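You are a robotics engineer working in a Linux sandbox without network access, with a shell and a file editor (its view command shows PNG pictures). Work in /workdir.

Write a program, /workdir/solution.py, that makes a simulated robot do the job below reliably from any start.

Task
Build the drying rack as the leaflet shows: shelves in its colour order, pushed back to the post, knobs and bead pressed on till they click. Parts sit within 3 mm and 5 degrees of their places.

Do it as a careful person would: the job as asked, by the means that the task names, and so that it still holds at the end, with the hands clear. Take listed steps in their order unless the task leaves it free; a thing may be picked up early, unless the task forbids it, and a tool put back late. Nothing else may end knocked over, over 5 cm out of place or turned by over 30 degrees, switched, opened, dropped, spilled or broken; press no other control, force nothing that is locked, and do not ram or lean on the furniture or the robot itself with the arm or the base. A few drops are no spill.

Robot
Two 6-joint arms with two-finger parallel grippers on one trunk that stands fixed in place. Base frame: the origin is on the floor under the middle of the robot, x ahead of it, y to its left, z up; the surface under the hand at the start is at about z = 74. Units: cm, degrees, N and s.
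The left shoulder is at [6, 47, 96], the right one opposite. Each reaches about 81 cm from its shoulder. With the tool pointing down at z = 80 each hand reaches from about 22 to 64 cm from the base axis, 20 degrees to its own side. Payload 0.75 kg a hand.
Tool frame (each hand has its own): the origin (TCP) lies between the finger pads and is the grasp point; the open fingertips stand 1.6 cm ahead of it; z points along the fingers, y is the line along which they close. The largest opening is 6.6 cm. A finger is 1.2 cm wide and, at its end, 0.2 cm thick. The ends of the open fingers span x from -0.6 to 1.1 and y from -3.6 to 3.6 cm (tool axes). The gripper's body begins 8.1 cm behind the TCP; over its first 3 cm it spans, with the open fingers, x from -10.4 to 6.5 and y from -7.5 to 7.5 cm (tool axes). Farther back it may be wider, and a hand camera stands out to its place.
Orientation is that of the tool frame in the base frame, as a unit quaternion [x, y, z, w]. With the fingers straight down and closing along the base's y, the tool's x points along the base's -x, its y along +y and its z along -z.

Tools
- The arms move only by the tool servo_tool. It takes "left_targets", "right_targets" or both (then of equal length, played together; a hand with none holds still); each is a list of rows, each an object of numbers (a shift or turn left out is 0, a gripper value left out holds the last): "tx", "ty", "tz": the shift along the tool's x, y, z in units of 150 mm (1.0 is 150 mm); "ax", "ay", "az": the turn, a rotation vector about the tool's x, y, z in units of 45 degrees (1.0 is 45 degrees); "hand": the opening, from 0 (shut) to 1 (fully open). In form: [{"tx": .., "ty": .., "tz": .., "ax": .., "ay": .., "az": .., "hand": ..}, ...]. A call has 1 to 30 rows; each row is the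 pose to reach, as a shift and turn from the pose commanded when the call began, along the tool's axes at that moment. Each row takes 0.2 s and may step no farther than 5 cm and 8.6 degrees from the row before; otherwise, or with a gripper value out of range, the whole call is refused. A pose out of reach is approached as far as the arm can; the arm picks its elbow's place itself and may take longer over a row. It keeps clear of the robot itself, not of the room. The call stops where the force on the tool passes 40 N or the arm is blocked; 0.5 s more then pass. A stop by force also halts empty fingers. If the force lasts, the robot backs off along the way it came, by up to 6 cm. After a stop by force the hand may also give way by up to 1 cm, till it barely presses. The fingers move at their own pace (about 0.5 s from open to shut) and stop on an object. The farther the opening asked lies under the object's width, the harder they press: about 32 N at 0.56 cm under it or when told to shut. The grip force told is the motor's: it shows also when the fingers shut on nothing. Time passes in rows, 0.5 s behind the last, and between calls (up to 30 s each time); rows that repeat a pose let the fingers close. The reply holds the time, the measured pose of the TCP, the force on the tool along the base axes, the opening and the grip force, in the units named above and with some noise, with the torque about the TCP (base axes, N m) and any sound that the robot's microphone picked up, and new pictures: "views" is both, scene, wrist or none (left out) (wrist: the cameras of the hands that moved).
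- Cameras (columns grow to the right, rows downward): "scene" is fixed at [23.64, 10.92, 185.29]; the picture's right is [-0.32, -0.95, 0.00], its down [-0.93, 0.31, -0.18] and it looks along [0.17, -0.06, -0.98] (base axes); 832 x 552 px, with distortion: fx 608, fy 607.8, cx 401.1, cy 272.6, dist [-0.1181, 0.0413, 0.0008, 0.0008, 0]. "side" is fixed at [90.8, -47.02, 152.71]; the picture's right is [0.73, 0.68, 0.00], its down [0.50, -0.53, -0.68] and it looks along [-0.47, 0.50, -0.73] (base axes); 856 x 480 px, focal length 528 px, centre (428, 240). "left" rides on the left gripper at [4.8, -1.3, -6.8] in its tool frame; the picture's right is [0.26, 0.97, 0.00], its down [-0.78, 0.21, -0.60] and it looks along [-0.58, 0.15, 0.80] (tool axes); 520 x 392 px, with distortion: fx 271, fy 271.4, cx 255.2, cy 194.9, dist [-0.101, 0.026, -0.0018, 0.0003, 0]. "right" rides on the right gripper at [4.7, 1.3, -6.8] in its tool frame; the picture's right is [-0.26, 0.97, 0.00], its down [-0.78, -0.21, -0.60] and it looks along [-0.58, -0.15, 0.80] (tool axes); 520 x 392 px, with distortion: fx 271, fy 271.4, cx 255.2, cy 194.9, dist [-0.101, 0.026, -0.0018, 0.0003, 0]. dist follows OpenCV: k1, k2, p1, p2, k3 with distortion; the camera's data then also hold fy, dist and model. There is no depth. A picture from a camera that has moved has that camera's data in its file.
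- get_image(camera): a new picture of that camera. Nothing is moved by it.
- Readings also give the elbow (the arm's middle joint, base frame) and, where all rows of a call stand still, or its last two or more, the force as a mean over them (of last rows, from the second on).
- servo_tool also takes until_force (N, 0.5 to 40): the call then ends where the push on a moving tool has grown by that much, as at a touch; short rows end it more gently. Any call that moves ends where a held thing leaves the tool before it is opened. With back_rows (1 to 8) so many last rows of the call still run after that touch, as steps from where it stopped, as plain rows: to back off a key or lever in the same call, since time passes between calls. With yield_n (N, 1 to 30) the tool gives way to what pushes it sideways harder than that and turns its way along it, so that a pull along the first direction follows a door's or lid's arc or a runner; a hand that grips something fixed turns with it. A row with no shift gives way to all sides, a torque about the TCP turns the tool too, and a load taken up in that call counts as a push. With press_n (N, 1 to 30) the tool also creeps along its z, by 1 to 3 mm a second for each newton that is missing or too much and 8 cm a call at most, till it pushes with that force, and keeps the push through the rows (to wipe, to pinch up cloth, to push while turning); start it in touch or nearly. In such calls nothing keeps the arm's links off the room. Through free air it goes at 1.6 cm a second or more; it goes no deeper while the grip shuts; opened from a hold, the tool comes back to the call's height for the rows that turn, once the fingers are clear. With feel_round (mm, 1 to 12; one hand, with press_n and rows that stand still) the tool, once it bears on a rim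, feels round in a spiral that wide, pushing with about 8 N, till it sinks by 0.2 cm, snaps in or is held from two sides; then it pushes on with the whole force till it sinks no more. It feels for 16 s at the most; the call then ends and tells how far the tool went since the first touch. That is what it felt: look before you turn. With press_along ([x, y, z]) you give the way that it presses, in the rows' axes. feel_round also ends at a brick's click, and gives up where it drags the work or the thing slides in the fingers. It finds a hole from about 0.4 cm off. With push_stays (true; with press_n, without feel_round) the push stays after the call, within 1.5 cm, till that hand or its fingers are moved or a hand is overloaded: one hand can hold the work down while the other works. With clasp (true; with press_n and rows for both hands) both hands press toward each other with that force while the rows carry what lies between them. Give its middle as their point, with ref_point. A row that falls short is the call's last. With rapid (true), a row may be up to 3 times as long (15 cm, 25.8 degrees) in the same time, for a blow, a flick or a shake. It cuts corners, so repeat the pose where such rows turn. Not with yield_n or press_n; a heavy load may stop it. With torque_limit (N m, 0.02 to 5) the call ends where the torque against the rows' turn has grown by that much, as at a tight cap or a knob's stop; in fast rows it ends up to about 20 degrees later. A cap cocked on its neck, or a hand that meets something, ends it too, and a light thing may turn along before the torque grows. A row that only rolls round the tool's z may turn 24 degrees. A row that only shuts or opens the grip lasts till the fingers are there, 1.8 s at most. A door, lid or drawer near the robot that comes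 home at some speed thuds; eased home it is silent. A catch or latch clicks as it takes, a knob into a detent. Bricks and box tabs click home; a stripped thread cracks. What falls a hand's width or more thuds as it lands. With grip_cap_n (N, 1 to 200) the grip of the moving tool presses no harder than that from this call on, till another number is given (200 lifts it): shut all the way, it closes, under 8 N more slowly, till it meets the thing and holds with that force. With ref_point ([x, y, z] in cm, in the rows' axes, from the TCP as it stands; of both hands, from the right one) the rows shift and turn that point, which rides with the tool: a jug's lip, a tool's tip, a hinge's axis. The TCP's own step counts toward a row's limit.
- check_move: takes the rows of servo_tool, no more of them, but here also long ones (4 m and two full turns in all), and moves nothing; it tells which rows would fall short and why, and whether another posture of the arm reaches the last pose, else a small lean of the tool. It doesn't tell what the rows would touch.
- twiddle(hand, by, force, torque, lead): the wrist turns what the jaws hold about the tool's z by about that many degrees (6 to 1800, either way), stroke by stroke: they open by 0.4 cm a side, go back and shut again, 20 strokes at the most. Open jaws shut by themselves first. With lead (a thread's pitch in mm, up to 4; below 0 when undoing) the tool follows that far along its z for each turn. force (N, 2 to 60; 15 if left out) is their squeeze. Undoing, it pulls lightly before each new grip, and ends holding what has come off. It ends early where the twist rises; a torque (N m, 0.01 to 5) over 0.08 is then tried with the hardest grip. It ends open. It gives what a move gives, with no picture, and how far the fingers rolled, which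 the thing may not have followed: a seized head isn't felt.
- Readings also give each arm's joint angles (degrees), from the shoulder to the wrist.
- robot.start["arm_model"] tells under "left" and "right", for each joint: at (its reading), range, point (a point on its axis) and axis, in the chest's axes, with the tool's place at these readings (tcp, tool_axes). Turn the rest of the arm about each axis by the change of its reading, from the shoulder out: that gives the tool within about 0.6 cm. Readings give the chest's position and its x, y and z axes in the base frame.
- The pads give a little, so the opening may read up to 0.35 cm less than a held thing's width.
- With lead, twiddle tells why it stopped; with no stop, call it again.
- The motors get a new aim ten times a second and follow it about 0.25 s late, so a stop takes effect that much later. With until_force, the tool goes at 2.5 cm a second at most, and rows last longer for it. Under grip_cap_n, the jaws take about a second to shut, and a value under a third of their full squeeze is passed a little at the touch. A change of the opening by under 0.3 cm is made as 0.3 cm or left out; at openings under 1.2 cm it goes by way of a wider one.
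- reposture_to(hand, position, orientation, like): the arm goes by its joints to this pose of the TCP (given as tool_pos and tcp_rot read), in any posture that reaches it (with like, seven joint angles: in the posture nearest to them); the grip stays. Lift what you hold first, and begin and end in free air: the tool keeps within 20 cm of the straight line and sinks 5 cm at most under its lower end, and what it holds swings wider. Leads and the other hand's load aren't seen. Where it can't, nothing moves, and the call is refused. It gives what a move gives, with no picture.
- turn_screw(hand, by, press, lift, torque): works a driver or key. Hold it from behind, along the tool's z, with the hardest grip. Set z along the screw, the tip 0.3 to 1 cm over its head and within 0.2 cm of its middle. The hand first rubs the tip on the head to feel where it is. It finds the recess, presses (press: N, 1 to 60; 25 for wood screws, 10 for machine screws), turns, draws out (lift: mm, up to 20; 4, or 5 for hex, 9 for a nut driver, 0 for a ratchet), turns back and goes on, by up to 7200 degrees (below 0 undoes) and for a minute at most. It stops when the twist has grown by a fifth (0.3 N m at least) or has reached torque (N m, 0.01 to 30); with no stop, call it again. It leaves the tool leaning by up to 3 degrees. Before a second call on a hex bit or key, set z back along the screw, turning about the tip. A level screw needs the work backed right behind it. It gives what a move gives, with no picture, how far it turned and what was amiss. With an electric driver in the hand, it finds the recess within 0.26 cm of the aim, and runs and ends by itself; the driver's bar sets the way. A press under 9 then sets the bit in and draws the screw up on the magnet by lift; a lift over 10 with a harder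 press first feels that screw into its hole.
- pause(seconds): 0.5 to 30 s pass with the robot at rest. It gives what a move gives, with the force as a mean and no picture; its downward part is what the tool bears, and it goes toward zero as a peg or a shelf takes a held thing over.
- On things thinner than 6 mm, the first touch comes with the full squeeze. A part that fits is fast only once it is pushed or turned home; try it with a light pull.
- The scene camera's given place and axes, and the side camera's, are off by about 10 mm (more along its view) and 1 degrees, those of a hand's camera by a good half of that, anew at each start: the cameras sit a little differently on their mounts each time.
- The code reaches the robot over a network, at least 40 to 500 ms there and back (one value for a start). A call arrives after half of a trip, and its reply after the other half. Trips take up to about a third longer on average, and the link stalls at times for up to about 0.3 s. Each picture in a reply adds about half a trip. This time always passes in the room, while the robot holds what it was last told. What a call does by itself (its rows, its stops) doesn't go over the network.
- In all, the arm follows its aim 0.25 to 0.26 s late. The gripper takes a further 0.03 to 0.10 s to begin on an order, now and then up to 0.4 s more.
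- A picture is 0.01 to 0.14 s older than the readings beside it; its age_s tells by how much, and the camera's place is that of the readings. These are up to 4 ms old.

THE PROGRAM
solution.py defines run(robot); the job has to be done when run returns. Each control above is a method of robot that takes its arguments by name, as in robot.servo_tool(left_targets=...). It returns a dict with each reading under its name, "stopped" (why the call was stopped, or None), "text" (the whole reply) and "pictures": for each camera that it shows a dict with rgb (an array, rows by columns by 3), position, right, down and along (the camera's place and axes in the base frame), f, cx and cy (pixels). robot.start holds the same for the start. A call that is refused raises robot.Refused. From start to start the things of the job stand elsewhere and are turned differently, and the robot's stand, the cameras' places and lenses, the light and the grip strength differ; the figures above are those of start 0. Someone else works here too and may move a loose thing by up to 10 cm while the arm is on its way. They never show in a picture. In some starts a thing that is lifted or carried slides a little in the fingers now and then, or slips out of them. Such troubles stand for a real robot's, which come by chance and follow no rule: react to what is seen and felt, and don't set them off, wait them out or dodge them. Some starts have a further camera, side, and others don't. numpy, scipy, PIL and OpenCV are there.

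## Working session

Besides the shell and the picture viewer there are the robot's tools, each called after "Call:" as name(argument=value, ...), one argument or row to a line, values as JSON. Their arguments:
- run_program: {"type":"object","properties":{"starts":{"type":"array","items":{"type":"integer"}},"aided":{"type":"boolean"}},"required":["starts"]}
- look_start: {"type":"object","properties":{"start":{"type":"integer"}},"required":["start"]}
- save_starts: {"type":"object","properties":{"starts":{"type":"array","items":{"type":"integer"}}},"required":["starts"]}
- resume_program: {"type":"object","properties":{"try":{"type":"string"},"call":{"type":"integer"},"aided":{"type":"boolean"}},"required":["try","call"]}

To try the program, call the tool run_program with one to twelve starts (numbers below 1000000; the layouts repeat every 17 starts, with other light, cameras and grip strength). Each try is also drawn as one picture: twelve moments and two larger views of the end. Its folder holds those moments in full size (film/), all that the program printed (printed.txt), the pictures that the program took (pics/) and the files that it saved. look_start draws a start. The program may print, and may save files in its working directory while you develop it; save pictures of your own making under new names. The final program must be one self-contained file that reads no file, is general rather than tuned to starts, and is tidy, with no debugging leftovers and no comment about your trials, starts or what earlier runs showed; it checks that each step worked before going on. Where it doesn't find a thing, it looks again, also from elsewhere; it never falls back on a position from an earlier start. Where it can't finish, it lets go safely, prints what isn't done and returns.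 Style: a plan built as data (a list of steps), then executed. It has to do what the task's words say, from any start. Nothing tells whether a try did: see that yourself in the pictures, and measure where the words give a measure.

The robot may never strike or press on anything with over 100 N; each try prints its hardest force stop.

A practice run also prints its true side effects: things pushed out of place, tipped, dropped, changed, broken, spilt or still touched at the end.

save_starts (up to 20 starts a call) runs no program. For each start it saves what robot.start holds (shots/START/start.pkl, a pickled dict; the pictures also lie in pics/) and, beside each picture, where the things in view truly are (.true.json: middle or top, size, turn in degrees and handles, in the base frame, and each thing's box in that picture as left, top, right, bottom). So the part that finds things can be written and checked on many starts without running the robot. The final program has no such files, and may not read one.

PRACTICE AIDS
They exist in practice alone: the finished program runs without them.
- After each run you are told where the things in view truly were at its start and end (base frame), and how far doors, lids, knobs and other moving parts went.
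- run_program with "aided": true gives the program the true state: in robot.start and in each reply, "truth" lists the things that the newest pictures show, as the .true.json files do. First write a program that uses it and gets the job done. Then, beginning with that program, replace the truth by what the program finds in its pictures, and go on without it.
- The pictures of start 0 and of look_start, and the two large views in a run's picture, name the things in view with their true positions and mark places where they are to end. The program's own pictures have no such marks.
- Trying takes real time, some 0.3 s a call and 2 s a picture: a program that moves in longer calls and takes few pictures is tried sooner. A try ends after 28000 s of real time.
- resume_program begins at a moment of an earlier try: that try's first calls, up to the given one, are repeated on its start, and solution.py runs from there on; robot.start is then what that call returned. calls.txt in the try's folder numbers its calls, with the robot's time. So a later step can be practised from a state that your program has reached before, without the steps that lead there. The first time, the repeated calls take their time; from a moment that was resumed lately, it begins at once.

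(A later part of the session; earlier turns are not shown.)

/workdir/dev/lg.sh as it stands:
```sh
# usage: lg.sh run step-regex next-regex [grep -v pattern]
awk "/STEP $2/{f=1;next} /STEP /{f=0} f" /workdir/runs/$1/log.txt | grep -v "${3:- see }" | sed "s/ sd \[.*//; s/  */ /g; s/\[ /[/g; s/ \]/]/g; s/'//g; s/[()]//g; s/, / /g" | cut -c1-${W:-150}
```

Call:
run_program(
  starts=[119,120,121,122,123,128,129,130,131,132,135,125],
)

```text
start 119: the program ran to its end; ended at 1542 s after 936 calls; force stops 0; side effects: none; picture: runs/048_start119/film.png
truly, at the start (base frame, cm): rack base middle [51.2, 2.3, 75.0], turned -22.0 degrees; side panel middle [54.0, 43.1, 85.4], turned -90.0 degrees; side panel middle [51.9, -39.0, 85.4], turned 87.0 degrees; stop post middle [50.5, 19.5, 82.1], turned -90.0 degrees; yoke middle [55.4, -25.1, 76.0], turned -93.0 degrees; handle rod middle [57.1, 27.9, 76.1], turned 0.0 degrees; slatted shelf middle [40.0, 20.5, 75.5], turned 95.0 degrees; slatted shelf middle [35.4, -33.3, 75.5], turned -93.0 degrees; slatted shelf middle [37.3, 48.2, 75.4], turned 90.0 degrees; slatted shelf middle [36.2, -18.8, 75.5], turned -93.0 degrees; end bead middle [49.3, -15.3, 75.7], turned 177.0 degrees; shelf knob middle [61.6, 16.3, 75.2], turned 131.0 degrees; shelf knob middle [46.6, -10.9, 75.3], turned -178.0 degrees; shelf knob middle [63.3, 24.3, 74.9], turned 24.0 degrees; shelf knob middle [48.2, -27.5, 75.5], turned -37.0 degrees; rack board middle [44.0, 31.0, 75.1], turned -90.0 degrees
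truly, at the end (base frame, cm): rack base middle [45.2, 3.2, 75.0], turned -83.0 degrees; side panel middle [43.7, 8.8, 85.1], turned -83.0 degrees; side panel middle [45.1, -2.5, 85.1], turned 96.0 degrees; stop post middle [50.9, 3.9, 81.7], turned -138.0 degrees; yoke middle [44.4, 3.2, 91.5], turned -83.0 degrees; handle rod middle [44.4, 3.4, 94.1], turned 7.0 degrees; slatted shelf middle [42.2, 2.9, 78.1], turned -84.0 degrees; slatted shelf middle [42.1, 3.0, 81.6], turned -83.0 degrees; slatted shelf middle [42.4, 3.0, 85.1], turned -83.0 degrees; slatted shelf middle [42.2, 3.0, 88.6], turned -84.0 degrees; end bead middle [45.4, -4.8, 94.1], turned 7.0 degrees; shelf knob middle [35.7, 2.3, 79.0], turned 165.0 degrees; shelf knob middle [35.7, 2.2, 82.5], turned 92.0 degrees; shelf knob middle [35.9, 2.2, 86.0], turned 34.0 degrees; shelf knob middle [35.8, 2.3, 89.5], turned -113.0 degrees

start 120: the program ran to its end; ended at 1212 s after 910 calls; force stops 1, the hardest at 40 N; side effects: none; picture: runs/048_start120/film.png
truly, at the start (base frame, cm): rack base middle [48.2, 3.7, 75.0], turned 75.0 degrees; side panel middle [49.0, 43.1, 85.4], turned -90.0 degrees; side panel middle [49.0, -39.1, 85.4], turned 90.0 degrees; stop post middle [45.5, 19.5, 82.1], turned -90.0 degrees; yoke middle [51.8, -25.0, 76.0], turned -90.0 degrees; handle rod middle [52.1, 27.9, 76.1], turned 0.0 degrees; slatted shelf middle [32.2, 23.7, 75.5], turned -90.0 degrees; slatted shelf middle [32.2, -34.3, 75.5], turned -90.0 degrees; slatted shelf middle [32.2, 38.3, 75.5], turned -90.0 degrees; slatted shelf middle [32.2, -19.7, 75.5], turned -90.0 degrees; end bead middle [45.1, -15.5, 75.7], turned -180.0 degrees; shelf knob middle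 [47.4, 39.1, 75.5], turned 27.0 degrees; shelf knob middle [35.4, -8.8, 74.9], turned 170.0 degrees; shelf knob middle [56.5, 22.7, 75.2], turned -134.0 degrees; shelf knob middle [35.9, -44.3, 74.9], turned 0.0 degrees; rack board middle [39.0, 31.0, 75.1], turned -90.0 degrees
truly, at the end (base frame, cm): rack base middle [45.3, 4.8, 75.0], turned -88.0 degrees; side panel middle [44.3, 10.5, 85.1], turned -88.0 degrees; side panel middle [44.7, -0.9, 85.1], turned 92.0 degrees; stop post middle [51.1, 5.0, 81.7], turned -136.0 degrees; yoke middle [44.5, 4.8, 91.4], turned -88.0 degrees; handle rod middle [44.5, 4.9, 94.1], turned 2.0 degrees; slatted shelf middle [42.3, 4.7, 78.1], turned -88.0 degrees; slatted shelf middle [42.5, 4.7, 81.6], turned -87.0 degrees; slatted shelf middle [42.4, 4.8, 85.1], turned -89.0 degrees; slatted shelf middle [42.3, 4.7, 88.6], turned -87.0 degrees; end bead middle [44.7, -3.3, 94.1], turned -177.0 degrees; shelf knob middle [35.8, 4.4, 79.0], turned 151.0 degrees; shelf knob middle [35.9, 4.4, 82.5], turned 53.0 degrees; shelf knob middle [35.9, 4.6, 86.0], turned -170.0 degrees; shelf knob middle [35.8, 4.4, 89.5], turned -145.0 degrees; rack board middle [38.9, -27.0, 75.1], turned -90.0 degrees
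press knob 1 on: the move was hindered: row 4 (row 4: the arm would meet the other arm; short by 1.4 cm and 1.0 degrees)

start 121: the program ran to its end; ended at 1334 s after 990 calls; force stops 0; side effects: none; picture: runs/048_start121/film.png
truly, at the start (base frame, cm): rack base middle [44.8, 6.2, 75.0], turned 25.0 degrees; side panel middle [54.0, 48.1, 85.4], turned -90.0 degrees; side panel middle [54.0, -34.1, 85.4], turned 90.0 degrees; stop post middle [50.5, 24.5, 82.1], turned -90.0 degrees; yoke middle [56.8, -20.0, 76.0], turned -90.0 degrees; handle rod middle [57.1, 32.9, 76.1], turned 0.0 degrees; slatted shelf middle [37.2, 28.7, 75.5], turned -90.0 degrees; slatted shelf middle [37.2, -29.3, 75.5], turned -90.0 degrees; slatted shelf middle [37.0, 47.7, 75.5], turned -29.0 degrees; slatted shelf middle [37.2, -14.7, 75.5], turned -90.0 degrees; end bead middle [50.1, -10.5, 75.7], turned -180.0 degrees; shelf knob middle [62.2, 39.1, 75.0], turned 90.0 degrees; shelf knob middle [50.0, -18.0, 75.5], turned 90.0 degrees; shelf knob middle [51.4, 39.9, 75.5], turned -62.0 degrees; shelf knob middle [48.9, -23.8, 75.5], turned 118.0 degrees; rack board middle [44.0, -22.0, 75.1], turned -90.0 degrees
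truly, at the end (base frame, cm): rack base middle [45.2, 4.2, 75.0], turned -82.0 degrees; side panel middle [43.6, 9.8, 85.1], turned -82.0 degrees; side panel middle [45.2, -1.5, 85.1], turned 98.0 degrees; stop post middle [50.8, 5.0, 81.7], turned -122.0 degrees; yoke middle [44.4, 4.1, 91.4], turned -82.0 degrees; handle rod middle [44.4, 4.3, 94.1], turned -172.0 degrees; slatted shelf middle [42.2, 3.9, 78.1], turned -83.0 degrees; slatted shelf middle [42.1, 3.8, 81.6], turned -82.0 degrees; slatted shelf middle [42.3, 3.8, 85.1], turned -82.0 degrees; slatted shelf middle [42.2, 3.8, 88.6], turned -81.0 degrees; end bead middle [45.5, -3.9, 94.1], turned -172.0 degrees; shelf knob middle [35.8, 3.1, 79.0], turned 64.0 degrees; shelf knob middle [35.7, 2.9, 82.5], turned 16.0 degrees; shelf knob middle [35.8, 2.9, 86.0], turned 46.0 degrees; shelf knob middle [35.8, 2.8, 89.5], turned -79.0 degrees
press knob 1 on: out of the left arm's reach
press knob 1 on: the blue knob cannot be seen in the fingers
press knob 1 on: the blue knob was put down as it hung

start 122: the program ran to its end; ended at 1609 s after 987 calls; force stops 1, the hardest at 40 N; side effects: none; picture: runs/048_start122/film.png
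truly, at the start (base frame, cm): rack base middle [46.5, 12.6, 75.0], turned 178.0 degrees; side panel middle [54.0, 53.1, 85.4], turned -90.0 degrees; side panel middle [54.0, -29.1, 85.4], turned 90.0 degrees; stop post middle [50.5, 29.5, 82.1], turned -90.0 degrees; yoke middle [56.8, -15.0, 76.0], turned -90.0 degrees; handle rod middle [57.1, 37.9, 76.1], turned 0.0 degrees; slatted shelf middle [37.2, 33.7, 75.5], turned -90.0 degrees; slatted shelf middle [37.2, -24.3, 75.5], turned -90.0 degrees; slatted shelf middle [36.0, 56.8, 75.5], turned 91.0 degrees; slatted shelf middle [36.6, -4.9, 75.5], turned -178.0 degrees; end bead middle [50.1, -5.5, 75.7], turned -180.0 degrees; shelf knob middle [63.2, 36.9, 74.9], turned 53.0 degrees; shelf knob middle [53.9, -1.3, 75.3], turned -67.0 degrees; shelf knob middle [77.0, 51.4, 74.9], turned -135.0 degrees; rack board middle [44.0, -17.0, 75.1], turned -90.0 degrees; rack board middle [44.0, 41.0, 75.1], turned -90.0 degrees
truly, at the end (base frame, cm): rack base middle [44.9, 8.8, 75.0], turned -84.0 degrees; side panel middle [43.5, 14.4, 85.1], turned -84.0 degrees; side panel middle [44.6, 3.0, 85.1], turned 96.0 degrees; stop post middle [50.6, 9.3, 81.7], turned -141.0 degrees; yoke middle [44.1, 8.7, 91.4], turned -84.0 degrees; handle rod middle [44.1, 8.9, 94.1], turned -174.0 degrees; slatted shelf middle [41.8, 8.5, 78.1], turned -85.0 degrees; slatted shelf middle [41.9, 8.5, 81.6], turned -84.0 degrees; slatted shelf middle [42.0, 8.6, 85.1], turned -85.0 degrees; slatted shelf middle [41.8, 8.5, 88.6], turned -84.0 degrees; end bead middle [44.9, 0.7, 94.1], turned -174.0 degrees; shelf knob middle [35.3, 7.9, 79.0], turned -6.0 degrees; shelf knob middle [35.4, 7.7, 82.5], turned -135.0 degrees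; shelf knob middle [35.5, 8.0, 86.0], turned -105.0 degrees; shelf knob middle [35.3, 7.8, 89.5], turned 176.0 degrees
fit the right panel: the right panel cannot be seen in the fingers
press knob 4 on: the red knob is not where it was

start 123: the program ran to its end; ended at 742 s after 350 calls; force stops 0; side effects: none; picture: runs/048_start123/film.png
truly, at the start (base frame, cm): rack base middle [40.5, 7.5, 75.0], turned 22.0 degrees; side panel middle [49.0, 48.1, 85.4], turned -90.0 degrees; side panel middle [49.0, -34.1, 85.4], turned 90.0 degrees; stop post middle [45.5, 24.5, 82.1], turned -90.0 degrees; yoke middle [51.8, -20.0, 76.0], turned -90.0 degrees; handle rod middle [52.1, 32.9, 76.1], turned 0.0 degrees; slatted shelf middle [32.2, 28.7, 75.5], turned -90.0 degrees; slatted shelf middle [34.0, -40.3, 75.4], turned -23.0 degrees; slatted shelf middle [29.5, 52.5, 75.5], turned 176.0 degrees; slatted shelf middle [28.5, -13.2, 75.5], turned -4.0 degrees; end bead middle [45.1, -10.5, 75.7], turned -180.0 degrees; shelf knob middle [63.3, 38.9, 74.9], turned 38.0 degrees; shelf knob middle [37.7, -19.1, 75.5], turned 104.0 degrees; shelf knob middle [68.9, 32.5, 74.9], turned 83.0 degrees; shelf knob middle [31.0, -28.2, 75.5], turned 166.0 degrees; rack board middle [39.0, 36.0, 75.1], turned -90.0 degrees
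truly, at the end (base frame, cm): rack base middle [45.5, 5.0, 75.0], turned -73.0 degrees; side panel middle [43.2, 10.2, 85.2], turned -73.0 degrees; side panel middle [46.4, -47.9, 85.4], turned 64.0 degrees; stop post middle [45.5, 24.5, 82.1], turned -90.0 degrees; yoke middle [55.5, -34.9, 76.0], turned -114.0 degrees; handle rod middle [52.1, 32.9, 76.1], turned 0.0 degrees; slatted shelf middle [32.2, 28.7, 75.5], turned -90.0 degrees; slatted shelf middle [30.9, -45.9, 75.4], turned -45.0 degrees; slatted shelf middle [29.5, 52.5, 75.5], turned 176.0 degrees; slatted shelf middle [37.6, -19.1, 75.5], turned -30.0 degrees; end bead middle [53.8, -24.0, 75.7], turned -26.0 degrees; shelf knob middle [63.3, 38.9, 74.9], turned 38.0 degrees; shelf knob middle [43.2, -28.4, 75.5], turned 78.0 degrees; shelf knob middle [68.9, 32.5, 74.9], turned 83.0 degrees; shelf knob middle [33.2, -33.7, 75.5], turned 140.0 degrees
fit the right panel: the right panel cannot be taken to its place as it lies
fit the right panel: the right panel cannot be found
fit the right panel: the right panel cannot be found
fit the right panel: the right panel cannot be found
fit the right panel: the right panel cannot be found
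fit the right panel: the right panel cannot be found
fit the right panel: the right panel cannot be found
fit the right panel: the right panel cannot be found
fit the right panel: the right panel cannot be found
fit the right panel: the right panel cannot be found
failed fit the right panel

start 128: the program ran to its end; ended at 1306 s after 1060 calls; force stops 0; side effects: none; picture: runs/048_start128/film.png
truly, at the start (base frame, cm): rack base middle [41.2, -5.2, 75.0], turned 16.0 degrees; side panel middle [49.0, 38.1, 85.4], turned -90.0 degrees; side panel middle [49.0, -44.1, 85.4], turned 90.0 degrees; stop post middle [45.5, 14.5, 82.1], turned -90.0 degrees; yoke middle [51.8, -30.0, 76.0], turned -90.0 degrees; handle rod middle [52.1, 22.9, 76.1], turned 0.0 degrees; slatted shelf middle [32.2, 18.7, 75.5], turned -90.0 degrees; slatted shelf middle [31.5, -40.8, 75.5], turned -166.0 degrees; slatted shelf middle [31.5, 39.2, 75.5], turned -159.0 degrees; slatted shelf middle [32.2, -24.7, 75.5], turned -90.0 degrees; end bead middle [45.2, -20.5, 75.7], turned -180.0 degrees; shelf knob middle [48.1, 29.5, 75.5], turned 117.0 degrees; shelf knob middle [43.1, -27.6, 75.5], turned -152.0 degrees; shelf knob middle [56.3, 12.9, 75.2], turned -53.0 degrees; shelf knob middle [43.1, -48.7, 74.9], turned -56.0 degrees; rack board middle [39.0, -32.0, 75.1], turned -90.0 degrees
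truly, at the end (base frame, cm): rack base middle [44.4, -0.7, 75.0], turned -89.0 degrees; side panel middle [43.5, 5.0, 85.1], turned -89.0 degrees; side panel middle [43.7, -6.4, 85.1], turned 91.0 degrees; stop post middle [50.1, -0.6, 81.7], turned 125.0 degrees; yoke middle [43.6, -0.7, 91.5], turned 91.0 degrees; handle rod middle [43.6, -0.5, 94.1], turned 1.0 degrees; slatted shelf middle [41.3, -0.7, 78.1], turned -90.0 degrees; slatted shelf middle [41.4, -0.7, 81.6], turned -88.0 degrees; slatted shelf middle [41.5, -0.7, 85.1], turned -89.0 degrees; slatted shelf middle [41.4, -0.7, 88.6], turned -89.0 degrees; end bead middle [43.7, -8.7, 94.1], turned -179.0 degrees; shelf knob middle [34.8, -0.8, 79.0], turned -129.0 degrees; shelf knob middle [34.9, -0.9, 82.5], turned 103.0 degrees; shelf knob middle [35.0, -0.8, 86.0], turned -64.0 degrees; shelf knob middle [34.8, -0.8, 89.5], turned 82.0 degrees; rack board middle [39.0, 26.0, 75.1], turned -90.0 degrees
fit the post: the post has turned in the fingers
fit the post: the post does not go into its holder

start 129: the program ran to its end; ended at 1491 s after 919 calls; force stops 0; side effects: none; picture: runs/048_start129/film.png
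truly, at the start (base frame, cm): rack base middle [52.6, -4.9, 75.0], turned 10.0 degrees; side panel middle [54.0, 38.1, 85.4], turned -90.0 degrees; side panel middle [54.0, -44.1, 85.4], turned 90.0 degrees; stop post middle [50.5, 14.5, 82.1], turned -90.0 degrees; yoke middle [56.8, -30.0, 76.0], turned -90.0 degrees; handle rod middle [57.1, 22.9, 76.1], turned 0.0 degrees; slatted shelf middle [40.2, 17.3, 75.5], turned -171.0 degrees; slatted shelf middle [37.2, -39.3, 75.5], turned -90.0 degrees; slatted shelf middle [37.2, 33.3, 75.5], turned -90.0 degrees; slatted shelf middle [37.2, -24.7, 75.5], turned -90.0 degrees; end bead middle [50.1, -20.5, 75.7], turned -180.0 degrees; shelf knob middle [61.9, 33.8, 74.9], turned 72.0 degrees; shelf knob middle [64.1, -19.3, 74.9], turned 2.0 degrees; shelf knob middle [52.5, 18.4, 75.5], turned 52.0 degrees; shelf knob middle [40.4, -49.7, 74.9], turned 127.0 degrees; rack board middle [44.0, -32.0, 75.1], turned -90.0 degrees
truly, at the end (base frame, cm): rack base middle [46.9, 0.9, 75.0], turned -89.0 degrees; side panel middle [46.1, 6.6, 85.1], turned -89.0 degrees; side panel middle [46.2, -4.8, 85.1], turned 91.0 degrees; stop post middle [52.7, 1.0, 81.7], turned -144.0 degrees; yoke middle [46.2, 0.9, 91.4], turned -89.0 degrees; handle rod middle [46.1, 1.1, 94.1], turned 1.0 degrees; slatted shelf middle [44.0, 0.9, 78.1], turned -90.0 degrees; slatted shelf middle [43.9, 0.9, 81.6], turned -88.0 degrees; slatted shelf middle [44.1, 0.8, 85.1], turned -89.0 degrees; slatted shelf middle [44.0, 0.9, 88.6], turned -88.0 degrees; end bead middle [46.3, -7.1, 94.1], turned -179.0 degrees; shelf knob middle [37.5, 1.0, 79.0], turned 107.0 degrees; shelf knob middle [37.3, 0.7, 82.5], turned 90.0 degrees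; shelf knob middle [37.6, 0.7, 86.0], turned 73.0 degrees; shelf knob middle [37.4, 0.7, 89.5], turned -100.0 degrees
fit the yoke: the move was hindered: stopped in row 6 (right hand): the held thing left the tool; the commanded pose is now the measured one

start 130: the program ran to its end; ended at 1169 s after 874 calls; force stops 0; side effects: none; picture: runs/048_start130/film.png
truly, at the start (base frame, cm): rack base middle [43.4, 7.0, 75.0], turned 160.0 degrees; side panel middle [49.0, 48.1, 85.4], turned -90.0 degrees; side panel middle [49.0, -34.1, 85.4], turned 90.0 degrees; stop post middle [45.5, 24.5, 82.1], turned -90.0 degrees; yoke middle [51.8, -20.0, 76.0], turned -90.0 degrees; handle rod middle [52.1, 32.9, 76.1], turned 0.0 degrees; slatted shelf middle [32.2, 28.7, 75.5], turned -90.0 degrees; slatted shelf middle [34.2, -38.2, 75.5], turned -3.0 degrees; slatted shelf middle [32.2, 43.3, 75.5], turned -90.0 degrees; slatted shelf middle [32.2, -14.7, 75.5], turned -90.0 degrees; end bead middle [45.1, -10.5, 75.7], turned -180.0 degrees; shelf knob middle [47.4, 38.0, 75.5], turned -103.0 degrees; shelf knob middle [54.0, -7.3, 75.5], turned -46.0 degrees; shelf knob middle [72.5, 32.2, 74.9], turned 45.0 degrees; shelf knob middle [38.9, -25.0, 75.5], turned -81.0 degrees; rack board middle [39.0, 36.0, 75.1], turned -90.0 degrees
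truly, at the end (base frame, cm): rack base middle [45.2, 5.1, 75.0], turned -92.0 degrees; side panel middle [44.6, 10.9, 85.1], turned -92.0 degrees; side panel middle [44.3, -0.5, 85.1], turned 88.0 degrees; stop post middle [51.0, 5.0, 81.7], turned -13.0 degrees; yoke middle [44.4, 5.2, 91.4], turned -92.0 degrees; handle rod middle [44.4, 5.3, 94.1], turned -2.0 degrees; slatted shelf middle [42.2, 5.2, 78.1], turned -91.0 degrees; slatted shelf middle [42.3, 5.4, 81.6], turned -92.0 degrees; slatted shelf middle [42.4, 5.3, 85.1], turned -91.0 degrees; slatted shelf middle [42.3, 5.3, 88.6], turned -92.0 degrees; end bead middle [44.2, -2.9, 94.1], turned 179.0 degrees; shelf knob middle [35.7, 5.4, 79.0], turned 97.0 degrees; shelf knob middle [35.8, 5.6, 82.5], turned -94.0 degrees; shelf knob middle [35.9, 5.4, 86.0], turned 117.0 degrees; shelf knob middle [35.8, 5.5, 89.5], turned 109.0 degrees; rack board middle [39.0, -22.0, 75.1], turned -90.0 degrees

start 131: the program ran to its end; ended at 1245 s after 964 calls; force stops 0; side effects: none; picture: runs/048_start131/film.png
truly, at the start (base frame, cm): rack base middle [55.7, -1.0, 75.0], turned -92.0 degrees; side panel middle [54.3, 38.0, 85.4], turned -88.0 degrees; side panel middle [53.2, -44.5, 85.4], turned 90.0 degrees; stop post middle [51.4, 14.3, 82.1], turned -88.0 degrees; yoke middle [56.0, -30.4, 76.0], turned -90.0 degrees; handle rod middle [57.7, 22.9, 76.1], turned 2.0 degrees; slatted shelf middle [38.0, 18.2, 75.5], turned -88.0 degrees; slatted shelf middle [36.4, -39.8, 75.5], turned -90.0 degrees; slatted shelf middle [38.5, 36.3, 75.5], turned -148.0 degrees; slatted shelf middle [34.9, -20.5, 75.5], turned 1.0 degrees; end bead middle [49.3, -20.9, 75.7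], turned -180.0 degrees; shelf knob middle [59.1, 11.1, 75.5], turned -125.0 degrees; shelf knob middle [43.8, -21.2, 75.5], turned -125.0 degrees; shelf knob middle [75.3, 36.0, 74.9], turned -13.0 degrees; shelf knob middle [49.4, -39.6, 75.5], turned 121.0 degrees; rack board middle [43.2, -32.4, 75.1], turned -90.0 degrees
truly, at the end (base frame, cm): rack base middle [48.3, -0.9, 75.0], turned -90.0 degrees; side panel middle [47.5, 4.8, 85.1], turned -90.0 degrees; side panel middle [47.6, -6.6, 85.1], turned 90.0 degrees; stop post middle [54.1, -0.8, 81.7], turned -135.0 degrees; yoke middle [47.6, -0.9, 91.5], turned -90.0 degrees; handle rod middle [47.6, -0.7, 94.1], turned -179.0 degrees; slatted shelf middle [45.4, -1.0, 78.1], turned -89.0 degrees; slatted shelf middle [45.5, -0.9, 81.6], turned -89.0 degrees; slatted shelf middle [45.5, -0.9, 85.1], turned -89.0 degrees; slatted shelf middle [45.3, -0.8, 88.6], turned -90.0 degrees; end bead middle [47.7, -8.9, 94.1], turned 1.0 degrees; shelf knob middle [38.9, -1.1, 79.0], turned -50.0 degrees; shelf knob middle [38.9, -1.1, 82.5], turned 99.0 degrees; shelf knob middle [38.9, -1.0, 86.0], turned 3.0 degrees; shelf knob middle [38.8, -0.9, 89.5], turned 80.0 degrees
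fit the rod: the rod does not go home

start 132: the program ran to its end; ended at 994 s after 778 calls; force stops 0; side effects: none; picture: runs/048_start132/film.png
truly, at the start (base frame, cm): rack base middle [50.4, -1.1, 75.0], turned -80.0 degrees; side panel middle [54.0, 38.1, 85.4], turned -90.0 degrees; side panel middle [54.0, -44.1, 85.4], turned 90.0 degrees; stop post middle [50.5, 14.5, 82.1], turned -90.0 degrees; yoke middle [56.8, -30.0, 76.0], turned -90.0 degrees; handle rod middle [57.1, 22.9, 76.1], turned 0.0 degrees; slatted shelf middle [37.2, 18.7, 75.5], turned -90.0 degrees; slatted shelf middle [36.1, -47.6, 75.5], turned 164.0 degrees; slatted shelf middle [36.7, 37.4, 75.5], turned -10.0 degrees; slatted shelf middle [37.5, -21.4, 75.5], turned 96.0 degrees; end bead middle [50.1, -20.5, 75.7], turned -180.0 degrees; shelf knob middle [58.7, 34.6, 75.5], turned -99.0 degrees; shelf knob middle [49.3, -25.0, 75.5], turned -65.0 degrees; shelf knob middle [51.6, 33.8, 75.5], turned -142.0 degrees; shelf knob middle [48.4, -37.5, 75.5], turned -13.0 degrees; rack board middle [44.0, -32.0, 75.1], turned -90.0 degrees
truly, at the end (base frame, cm): rack base middle [46.6, -0.5, 75.0], turned -89.0 degrees; side panel middle [45.8, 5.2, 85.1], turned -89.0 degrees; side panel middle [45.9, -6.2, 85.1], turned 91.0 degrees; stop post middle [52.4, -0.4, 81.7], turned -130.0 degrees; yoke middle [45.9, -0.5, 91.5], turned -89.0 degrees; handle rod middle [45.8, -0.4, 94.1], turned 1.0 degrees; slatted shelf middle [43.6, -0.5, 78.1], turned -90.0 degrees; slatted shelf middle [43.6, -0.5, 81.6], turned -89.0 degrees; slatted shelf middle [43.9, -0.5, 85.1], turned -90.0 degrees; slatted shelf middle [43.7, -0.5, 88.6],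 turned -89.0 degrees; end bead middle [46.0, -8.6, 94.1], turned 1.0 degrees; shelf knob middle [37.0, -0.6, 79.0], turned 155.0 degrees; shelf knob middle [37.1, -0.6, 82.5], turned 38.0 degrees; shelf knob middle [37.3, -0.5, 86.0], turned 88.0 degrees; shelf knob middle [37.2, -0.5, 89.5], turned -67.0 degrees
slide shelf 3 in: the yellow shelf is not where it was

start 135: the program ran to its end; ended at 1294 s after 965 calls; force stops 0; side effects: none; picture: runs/048_start135/film.png
truly, at the start (base frame, cm): rack base middle [44.8, -3.0, 75.0], turned -174.0 degrees; side panel middle [54.0, 38.1, 85.4], turned -90.0 degrees; side panel middle [54.2, -43.6, 85.4], turned 91.0 degrees; stop post middle [50.5, 14.5, 82.1], turned -90.0 degrees; yoke middle [56.8, -29.5, 76.0], turned -89.0 degrees; handle rod middle [57.1, 22.9, 76.1], turned 0.0 degrees; slatted shelf middle [37.8, 17.6, 75.5], turned 57.0 degrees; slatted shelf middle [38.1, -43.8, 75.5], turned -159.0 degrees; slatted shelf middle [38.3, 35.4, 75.5], turned -93.0 degrees; slatted shelf middle [37.1, -24.5, 75.5], turned -89.0 degrees; end bead middle [50.0, -20.1, 75.7], turned -179.0 degrees; shelf knob middle [63.2, 13.3, 74.9], turned 30.0 degrees; shelf knob middle [58.5, -18.5, 75.5], turned 19.0 degrees; shelf knob middle [63.3, 33.7, 74.9], turned -82.0 degrees; shelf knob middle [50.1, -38.3, 75.5], turned 144.0 degrees; yellow t-shirt middle [59.0, 57.0, 77.2], its own corners (two of the hem, then the upper outer ends) [[59.5, 49.1, 74.1], [58.7, 56.3, 74.1], [68.9, 61.9, 74.1], [51.4, 51.6, 74.1]], the middle of its top edge [61.3, 65.4, 74.5], 20% lying open
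truly, at the end (base frame, cm): rack base middle [45.3, -1.6, 75.0], turned -89.0 degrees; side panel middle [44.3, 4.1, 85.1], turned -89.0 degrees; side panel middle [44.6, -7.3, 85.1], turned 91.0 degrees; stop post middle [51.0, -1.4, 81.7], turned -129.0 degrees; yoke middle [44.5, -1.6, 91.4], turned -89.0 degrees; handle rod middle [44.4, -1.3, 94.1], turned 2.0 degrees; slatted shelf middle [42.2, -1.7, 78.1], turned -89.0 degrees; slatted shelf middle [42.4, -1.6, 81.6], turned -89.0 degrees; slatted shelf middle [42.2, -1.5, 85.1], turned -89.0 degrees; slatted shelf middle [42.3, -1.6, 88.6], turned -88.0 degrees; end bead middle [44.7, -9.5, 94.1], turned -178.0 degrees; shelf knob middle [35.7, -1.8, 79.0], turned 50.0 degrees; shelf knob middle [35.9, -1.7, 82.5], turned -23.0 degrees; shelf knob middle [35.7, -1.7, 86.0], turned -140.0 degrees; shelf knob middle [35.7, -1.9, 89.5], turned -39.0 degrees
press the bead on: the bead is not between the fingers as it should be
slide shelf 4 in: the move was hindered: stopped in row 6 (right hand): the held thing left the tool; the commanded pose is now the measured one

start 125: the program ran to its end; ended at 1519 s after 990 calls; force stops 0; side effects: none; picture: runs/048_start125/film.png
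truly, at the start (base frame, cm): rack base middle [49.5, -9.5, 75.0], turned 179.0 degrees; side panel middle [54.0, 33.1, 85.4], turned -90.0 degrees; side panel middle [54.0, -49.1, 85.4], turned 90.0 degrees; stop post middle [50.5, 9.5, 82.1], turned -90.0 degrees; yoke middle [56.8, -35.0, 76.0], turned -90.0 degrees; handle rod middle [57.1, 17.9, 76.1], turned 0.0 degrees; slatted shelf middle [34.4, 12.6, 75.5], turned -171.0 degrees; slatted shelf middle [39.9, -53.1, 75.5], turned 176.0 degrees; slatted shelf middle [37.0, 34.0, 75.5], turned -166.0 degrees; slatted shelf middle [37.2, -29.7, 75.5], turned -90.0 degrees; end bead middle [50.2, -25.5, 75.7], turned -180.0 degrees; shelf knob middle [53.1, 21.9, 75.5], turned -84.0 degrees; shelf knob middle [34.6, -17.9, 74.9], turned 59.0 degrees; shelf knob middle [61.6, 18.5, 75.2], turned -117.0 degrees; shelf knob middle [48.4, -37.0, 75.5], turned 33.0 degrees; rack board middle [44.0, 21.0, 75.1], turned -90.0 degrees
truly, at the end (base frame, cm): rack base middle [45.9, -3.3, 75.0], turned -90.0 degrees; side panel middle [45.1, 2.4, 85.1], turned -90.0 degrees; side panel middle [45.0, -9.0, 85.1], turned 89.0 degrees; stop post middle [51.6, -3.4, 81.7], turned -169.0 degrees; yoke middle [45.1, -3.3, 91.5], turned 90.0 degrees; handle rod middle [45.1, -3.2, 94.1], turned 0.0 degrees; slatted shelf middle [42.8, -3.2, 78.1], turned -91.0 degrees; slatted shelf middle [42.9, -3.3, 81.6], turned -90.0 degrees; slatted shelf middle [42.9, -3.3, 85.1], turned -91.0 degrees; slatted shelf middle [42.9, -3.3, 88.6], turned -91.0 degrees; end bead middle [45.0, -11.5, 94.1], turned -180.0 degrees; shelf knob middle [36.2, -3.1, 79.0], turned -7.0 degrees; shelf knob middle [36.4, -3.3, 82.5], turned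 -44.0 degrees; shelf knob middle [36.4, -3.2, 86.0], turned -116.0 degrees; shelf knob middle [36.4, -3.2, 89.5], turned 143.0 degrees
fit the post: the post has turned in the fingers
```

```bash
cd /workdir; python dev/summ.py runs/048_*; W=160 bash dev/lg.sh 048_start123 "right panel" XXX | head -120
```

```text
048_start119 post@107 159s pe5 w8; bead@331 107s po3 N12 snap; greenS@515 89s gr2
048_start120 base@10 74s gr2 STOP; bead@271 82s po3 N12 snap; blueS@331 74s gr2; blueK@387 129s gr2 pe4 w2 po1 N8 T:the move was hindered: row 4 (row 4: the arm would,snap; greenS@520 71s gr2; redS@752 77s gr2
048_start121 LP@38 70s pe3 w3; bead@277 101s pe2 w2 po3 N8 snap; blueS@352 70s gr2; blueK@405 266s gr5 pe3 w2 po2 N10 T:out of the left arm's reach,T:the blue knob cannot be seen in the fingers,T:the blue knob was put down as it hung,snap
048_start122 base@10 127s gr4 STOP; RP@105 148s gr2 pe2 w2 T:the right panel cannot be seen in the fingers; bead@325 106s po3 N16 snap; blueS@388 110s gr2 po1; redS@827 107s gr2; redK@891 144s po2 N12 T:the red knob is not where it was,snap
048_start123 RP@79 564s T:the right panel cannot be taken to its place as it,T:the right panel cannot be found
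048_start125 LP@59 132s pe4 w5; post@175 128s gr2 pe3 w2 T:the post has turned in the fingers; rod@312 179s pe5 w4 po1; bead@448 155s po7 N10 snap
048_start128 post@110 290s gr2 pe6 w8 T:the post has turned in the fingers,T:the post does not go into its holder; bead@467 73s po3 N6 snap; blueS@522 70s gr2
048_start129 post@129 182s pe4 w7 po2; yoke@256 89s gr2 STOP,T:the move was hindered: stopped in row 6 (right han; bead@385 112s pe2 w1 po3 N8 snap; greenS@541 94s gr2; greenK@596 99s gr2 N8 snap
048_start130 bead@239 130s pe4 w3 po4 N6 snap; blueS@332 73s gr2; redS@717 73s gr2
048_start131 rod@193 262s gr2 pe7 w11 po5 T:the rod does not go home; bead@426 102s pe2 w2 po3 N10 snap; greenS@601 68s gr2
048_start132 rod@185 82s pe2 w3 po1; bead@262 82s po3 N14 snap; yellowS@511 61s T:the yellow shelf is not where it was
048_start135 bead@292 118s gr2 po3 N10 T:the bead is not between the fingers as it should b,snap; yellowK@652 136s pe4 w3 po2 N14 snap; redS@784 78s gr2 STOP,T:the move was hindered: stopped in row 6 (right han
 79 165.1 TROUBLE the right panel cannot be taken to its place as it lies
 86 179.1 see scene base sup 0.59 n 415 far 117 sur 5 [-0.05 -0.01 0.04 -0.65 0.06 -0.05]
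 86 179.1 see scene post sup 0.73 n 41 far 120 sur 1 [0.04 0.16 -0.02 -0.16 -0.04 0.03]
 86 179.1 see scene rod sup 0.63 n 60 far 131 sur 10 [0.01 -0.03 0.12 -0.15 0.34 0.2]
 86 179.1 see scene left board sup 0.85 n 259 far 128 sur 5 [0.24 -0.37 0.31 -0.76 0.04 -0.09]
 86 179.1 see scene right board sup 0.72 n 58 far 132 sur 6 [-0.04 0.09 -0.02 0.23 -0.02 0.49]
 86 179.1 see scene blue shelf sup 0.81 n 420 far 126 sur 1 [-0.03 -0.01 0.09 -0.21 0.08 -0.02]
 86 179.1 see scene green shelf sup 0.84 n 448 far 126 sur 0 [-0.01 0.01 0.02 0.02 0. 0.02]
 86 179.1 see scene yellow shelf sup 0.84 n 392 far 134 sur 0 [-0.06 -0. 0.11 -0.56 0.52 -0.03]
 86 179.1 see scene red shelf sup 0.88 n 459 far 121 sur 1 [-0.02 -0.01 -0.05 0.22 0.19 -0.02]
 89 183.4 spot scene right panel [] 
 91 186.2 spot side right panel [] 
 92 186.2 spot scene right panel [] 
 93 186.2 spot side right panel [] 
 95 194.6 spot right right panel [] 
 97 199.7 spot left right panel [] 
 99 204.9 spot right right panel [] 
 101 209.4 spot left right panel [] 
 103 213.1 spot right right panel [] 
 105 218.4 spot left right panel [] 
 107 222.9 spot right right panel [] 
 109 227.5 spot left right panel [] 
 111 231.9 spot right right panel [] 
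 111 231.9 TROUBLE the right panel cannot be found
 116 243.3 see scene base sup 0.59 n 418 far 117 sur 3 [-0.01 0.01 0.01 -0.65 -0.04 -0.04]
 116 243.3 see scene post sup 0.73 n 41 far 120 sur 1 [0.04 0.13 -0.02 -0.12 -0.07 0.03]
 116 243.3 see scene rod sup 0.65 n 60 far 131 sur 9 [0.03 -0. 0.13 -0.15 0.29 0.03]
 116 243.3 see scene left board sup 0.84 n 260 far 128 sur 2 [0. -0.07 0.16 -0.69 0.02 -0.12]
 116 243.3 see scene right board sup 0.70 n 62 far 132 sur 7 [-0. 0.12 -0.05 0.32 0.01 0.47]
 116 243.3 see scene blue shelf sup 0.80 n 421 far 126 sur 1 [-0.02 -0.02 0.09 -0.23 0.09 -0.04]
 116 243.3 see scene green shelf sup 0.14 n 444 far 126 sur 1 [0.02 0.02 -0.01 -0.02 -0.04 -0.3]
 116 243.3 see scene yellow shelf sup 0.83 n 397 far 134 sur 0 [-0.05 -0. 0.11 -0.47 0.37 -0.]
 116 243.3 see scene red shelf sup 0.07 n 460 far 121 sur 1 [-0.03 0.04 -0.02 0.04 0.06 0.03]
 119 247.6 spot scene right panel [] 
 120 247.6 spot side right panel [] 
 121 247.6 spot scene right panel [] 
 122 247.6 spot side right panel [] 
 124 256.9 spot right right panel [] 
 126 262.3 spot left right panel [] 
 128 267.7 spot right right panel [] 
 130 271.5 spot left right panel [] 
 132 275.2 spot right right panel [] 
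 134 279.8 spot left right panel [] 
 136 284.2 spot right right panel [] 
 138 288.8 spot left right panel [] 
 140 293.4 spot right right panel [] 
 140 293.4 TROUBLE the right panel cannot be found
 145 305.0 see scene base sup 0.59 n 420 far 117 sur 1 [-0.01 0.02 0.02 -0.55 -0.07 -0.03]
 145 305.0 see scene post sup 0.74 n 41 far 120 sur 1 [0.04 0.13 -0.02 -0.23 -0.07 0.03]
 145 305.0 see scene rod sup 0.64 n 60 far 131 sur 8 [0.03 -0. 0.13 -0.13 0.26 0.07]
 145 305.0 see scene left board sup 0.85 n 261 far 128 sur 2 [-0. -0.07 0.14 -0.64 -0.03 -0.12]
 145 305.0 see scene right board sup 0.70 n 58 far 133 sur 7 [-0.1 0.05 0.03 0.24 0. 0.21]
 145 305.0 see scene blue shelf sup 0.81 n 423 far 126 sur 0 [-0.03 -0.01 0.1 -0.23 0.1 -0.07]
 145 305.0 see scene green shelf sup 0.13 n 446 far 126 sur 0 [-0.01 0. -0.01 -0.05 0.01 -0.01]
 145 305.0 see scene yellow shelf sup 0.82 n 400 far 134 sur 0 [-0.05 -0.01 0.11 -0.35 0.24 -0.]
 145 305.0 see scene red shelf sup 0.06 n 459 far 121 sur 0 [-0.01 0.02 -0.02 0.02 0.01 -0.1]
 148 309.1 spot scene right panel [] 
 150 311.7 spot side right panel [] 
 151 311.7 spot scene right panel [] 
 152 311.7 spot side right panel [] 
 154 319.9 spot right right panel [] 
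 156 324.9 spot left right panel [] 
 158 330.1 spot right right panel [] 
 160 334.5 spot left right panel [] 
 162 338.1 spot right right panel [] 
 164 343.3 spot left right panel [] 
 166 347.9 spot right right panel [] 
 168 352.5 spot left right panel [] 
 170 357.0 spot right right panel [] 
 170 357.0 TROUBLE the right panel cannot be found
 175 368.4 see scene base sup 0.60 n 419 far 117 sur 1 [-0.02 0.02 0.01 -0.52 -0.03 -0.02]
 175 368.4 see scene post sup 0.74 n 41 far 120 sur 1 [0.03 0.12 -0.01 -0.15 -0.09 0.05]
 175 368.4 see scene rod sup 0.63 n 60 far 131 sur 7 [0.01 -0.01 0.12 -0.14 0.27 0.14]
 175 368.4 see scene left board sup 0.85 n 260 far 128 sur 2 [-0. -0.06 0.13 -0.6 -0.01 -0.11]
 175 368.4 see scene right board sup 0.69 n 60 far 132 sur 3 [0.01 0.11 -0.04 0.24 -0.01 0.26]
 175 368.4 see scene blue shelf sup 0.81 n 422 far 126 sur 0 [-0.03 -0.01 0.1 -0.24 0.1 -0.06]
 175 368.4 see scene green shelf sup 0.14 n 446 far 126 sur 0 [-0.01 0.02 0. -0.03 -0.02 -0.09]
 175 368.4 see scene yellow shelf sup 0.83 n 397 far 134 sur 0 [-0.04 -0. 0.11 -0.36 0.26 -0.]
 175 368.4 see scene red shelf sup 0.06 n 461 far 121 sur 0 [-0. 0.01 -0.02 0.02 0.02 -0.1]
 178 372.7 spot scene right panel [] 
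 179 372.7 spot side right panel [] 
 180 372.7 spot scene right panel [] 
 181 372.7 spot side right panel [] 
 183 381.9 spot right right panel [] 
 185 387.3 spot left right panel [] 
 187 392.4 spot right right panel [] 
 189 396.2 spot left right panel [] 
 191 399.8 spot right right panel [] 
 193 404.3 spot left right panel [] 
 195 408.8 spot right right panel [] 
 197 413.2 spot left right panel [] 
 199 417.8 spot right right panel [] 
 199 417.8 TROUBLE the right panel cannot be found
 204 429.5 see scene base sup 0.60 n 420 far 117 sur 1 [-0.01 0.03 0.02 -0.5 -0.04 -0.04]
 204 429.5 see scene post sup 0.74 n 41 far 120 sur 1 [0.03 0.12 -0.01 -0.15 -0.11 0.06]
 204 429.5 see scene rod sup 0.63 n 60 far 131 sur 7 [0.01 -0.01 0.12 -0.12 0.24 0.14]
 204 429.5 see scene left board sup 0.85 n 260 far 128 sur 2 [-0. -0.06 0.12 -0.6 -0.01 -0.07]
 204 429.5 see scene right board sup 0.68 n 66 far 132 sur 11 [-0.05 0.09 -0.01 0.39 0.05 0.43]
 204 429.5 see scene blue shelf sup 0.80 n 420 far 126 sur 0 [-0.03 -0.02 0.1 -0.25 0.11 -0.1]
 204 429.5 see scene green shelf sup 0.13 n 447 far 126 sur 1 [0. 0.03 0.01 -0.08 -0.09 -0.01]
 204 429.5 see scene yellow shelf sup 0.82 n 399 far 134 sur 0 [-0.05 -0. 0.1 -0.3 0.17 0.]
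 204 429.5 see scene red shelf sup 0.06 n 460 far 121 sur 1 [-0.02 0.03 -0.02 0.03 0.04 -0.05]
 207 433.6 spot scene right panel [] 
 208 433.6 spot side right panel [] 
 209 433.6 spot scene right panel [] 
 210 433.6 spot side right panel [] 
 212 442.9 spot right right panel [] 
 214 448.3 spot left right panel [] 
 216 453.6 spot right right panel [] 
 218 457.3 spot left right panel [] 
 220 461.0 spot right right panel [] 
 222 465.5 spot left right panel [] 
 224 470.0 spot right right panel [] 
 226 474.5 spot left right panel [] 
 228 479.0 spot right right panel [] 
 228 479.0 TROUBLE the right panel cannot be found
 233 490.6 see scene base sup 0.60 n 419 far 117 sur 0 [-0.01 0.03 0.02 -0.45 -0.04 -0.]
 233 490.6 see scene post sup 0.73 n 41 far 120 sur 1 [0.03 0.12 -0.01 -0.1 -0.06 0.04]
 233 490.6 see scene rod sup 0.64 n 60 far 131 sur 6 [0.01 -0.01 0.11 -0.11 0.23 0.13]
 233 490.6 see scene left board sup 0.85 n 260 far 128 sur 1 [0. -0.06 0.12 -0.57 -0.03 -0.1]
```

View /workdir/runs/048_start123/film.png

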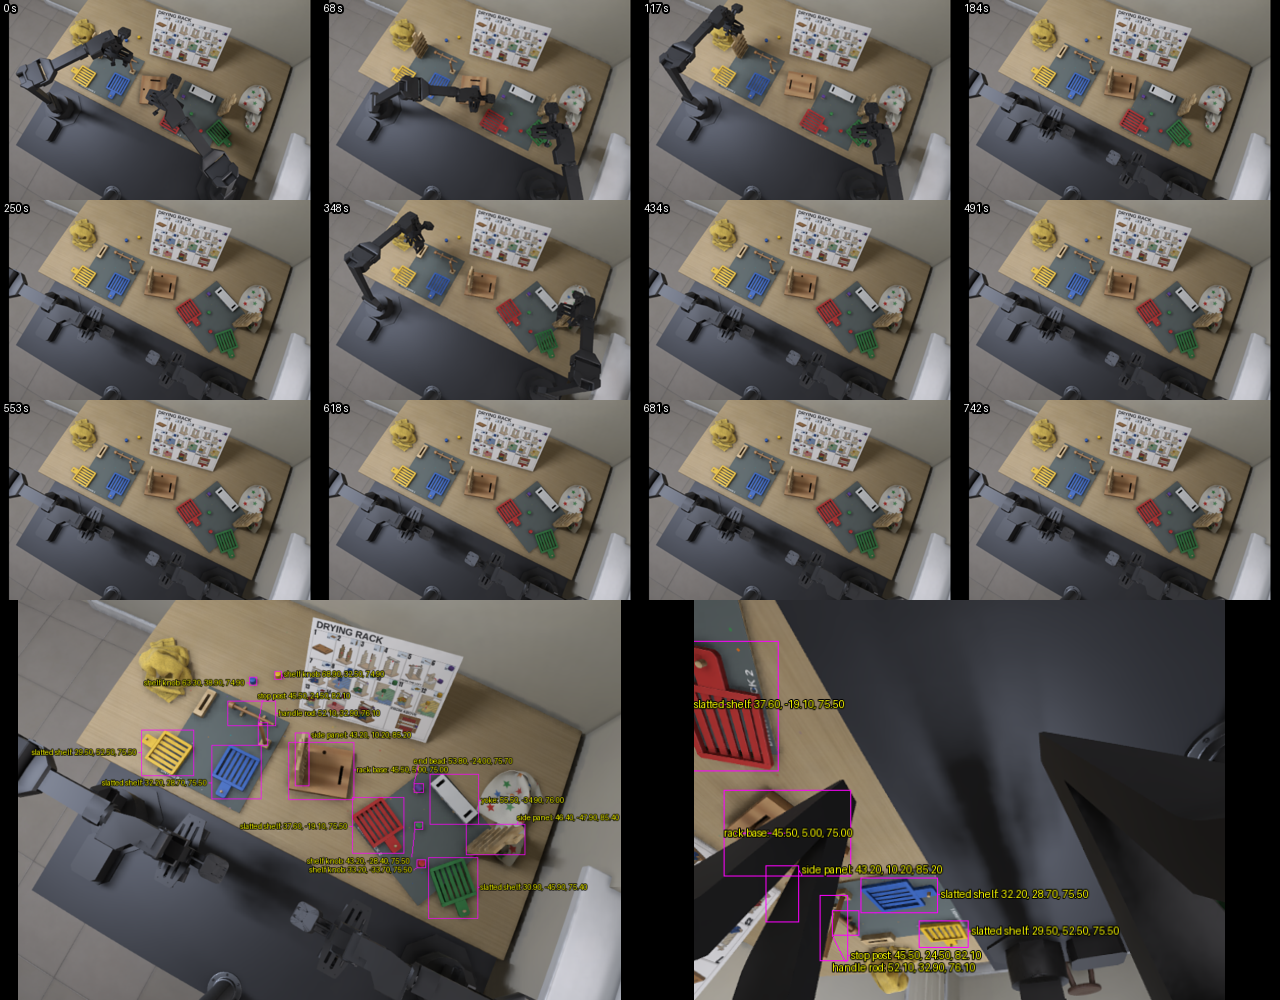

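```bash
cd /workdir; W=200 bash dev/lg.sh 048_start123 "base" | head -20; sed -n 76,116p runs/048_start123/calls.txt | cut -c1-200; ls runs/048_start123 | head -30; ls runs/048_start123/ov | head -80
```

```text
 10 28.1 note site cost 56.2 nearer 0 []
 10 28.1 note site [45. 4.5 -1.29]
 10 28.1 note drag left 21/21 cost 0.00
 16 68.2 miss take [-0.04 -0.08 0.18]
 17 69.5 note grip base 2.18 for 2.22 force 33.3
 25 82.7 note drag left 2/2 cost 0.00
 33 94.1 miss take [-0.05 0.09 -0.01]
 34 95.3 note grip base 2.18 for 2.22 force 32.9
76 162.8 s servo_tool
77 165.1 s servo_tool
78 165.4 s get_image
79 166.0 s get_image
80 167.4 s servo_tool
81 169.6 s servo_tool
82 170.8 s servo_tool
83 171.9 s servo_tool
84 175.3 s servo_tool
85 179.1 s servo_tool
86 179.4 s get_image
87 181.7 s servo_tool
88 183.4 s servo_tool
89 183.7 s get_image
90 186.2 s servo_tool
91 186.5 s get_image
92 187.4 s get_image
93 188.4 s get_image
94 194.6 s servo_tool
95 194.9 s get_image
96 199.7 s servo_tool
97 200.0 s get_image
98 204.9 s servo_tool
99 205.2 s get_image
100 209.4 s servo_tool
101 209.8 s get_image
102 213.1 s servo_tool
103 213.4 s get_image
104 218.4 s servo_tool
105 218.7 s get_image
106 222.9 s servo_tool
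107 223.2 s get_image
108 227.5 s servo_tool
109 227.8 s get_image
110 231.9 s servo_tool
111 232.3 s get_image
112 234.0 s servo_tool
113 235.1 s servo_tool
114 239.1 s servo_tool
115 243.3 s servo_tool
116 243.7 s get_image
calls.pkl
calls.txt
ck_000_survey.pkl
ck_009_leaflet.pkl
ck_010_base.pkl
ck_042_left_panel.pkl
ck_079_right_panel.pkl
film
film.png
log.txt
ov
pics
printed.txt
solution.py
003_scene.jpg
005_left.jpg
008_right.jpg
010_scene.jpg
012_left.jpg
020_left.jpg
025_left.jpg
027_left.jpg
037_left.jpg
042_left.jpg
044_left.jpg
053_left.jpg
056_left.jpg
057_right.jpg
059_left.jpg
060_right.jpg
062_left.jpg
063_right.jpg
065_left.jpg
066_right.jpg
068_left.jpg
069_right.jpg
071_left.jpg
072_right.jpg
074_left.jpg
075_right.jpg
078_left.jpg
079_right.jpg
086_scene.jpg
116_scene.jpg
145_scene.jpg
175_scene.jpg
204_scene.jpg
233_scene.jpg
262_scene.jpg
293_scene.jpg
322_scene.jpg
```

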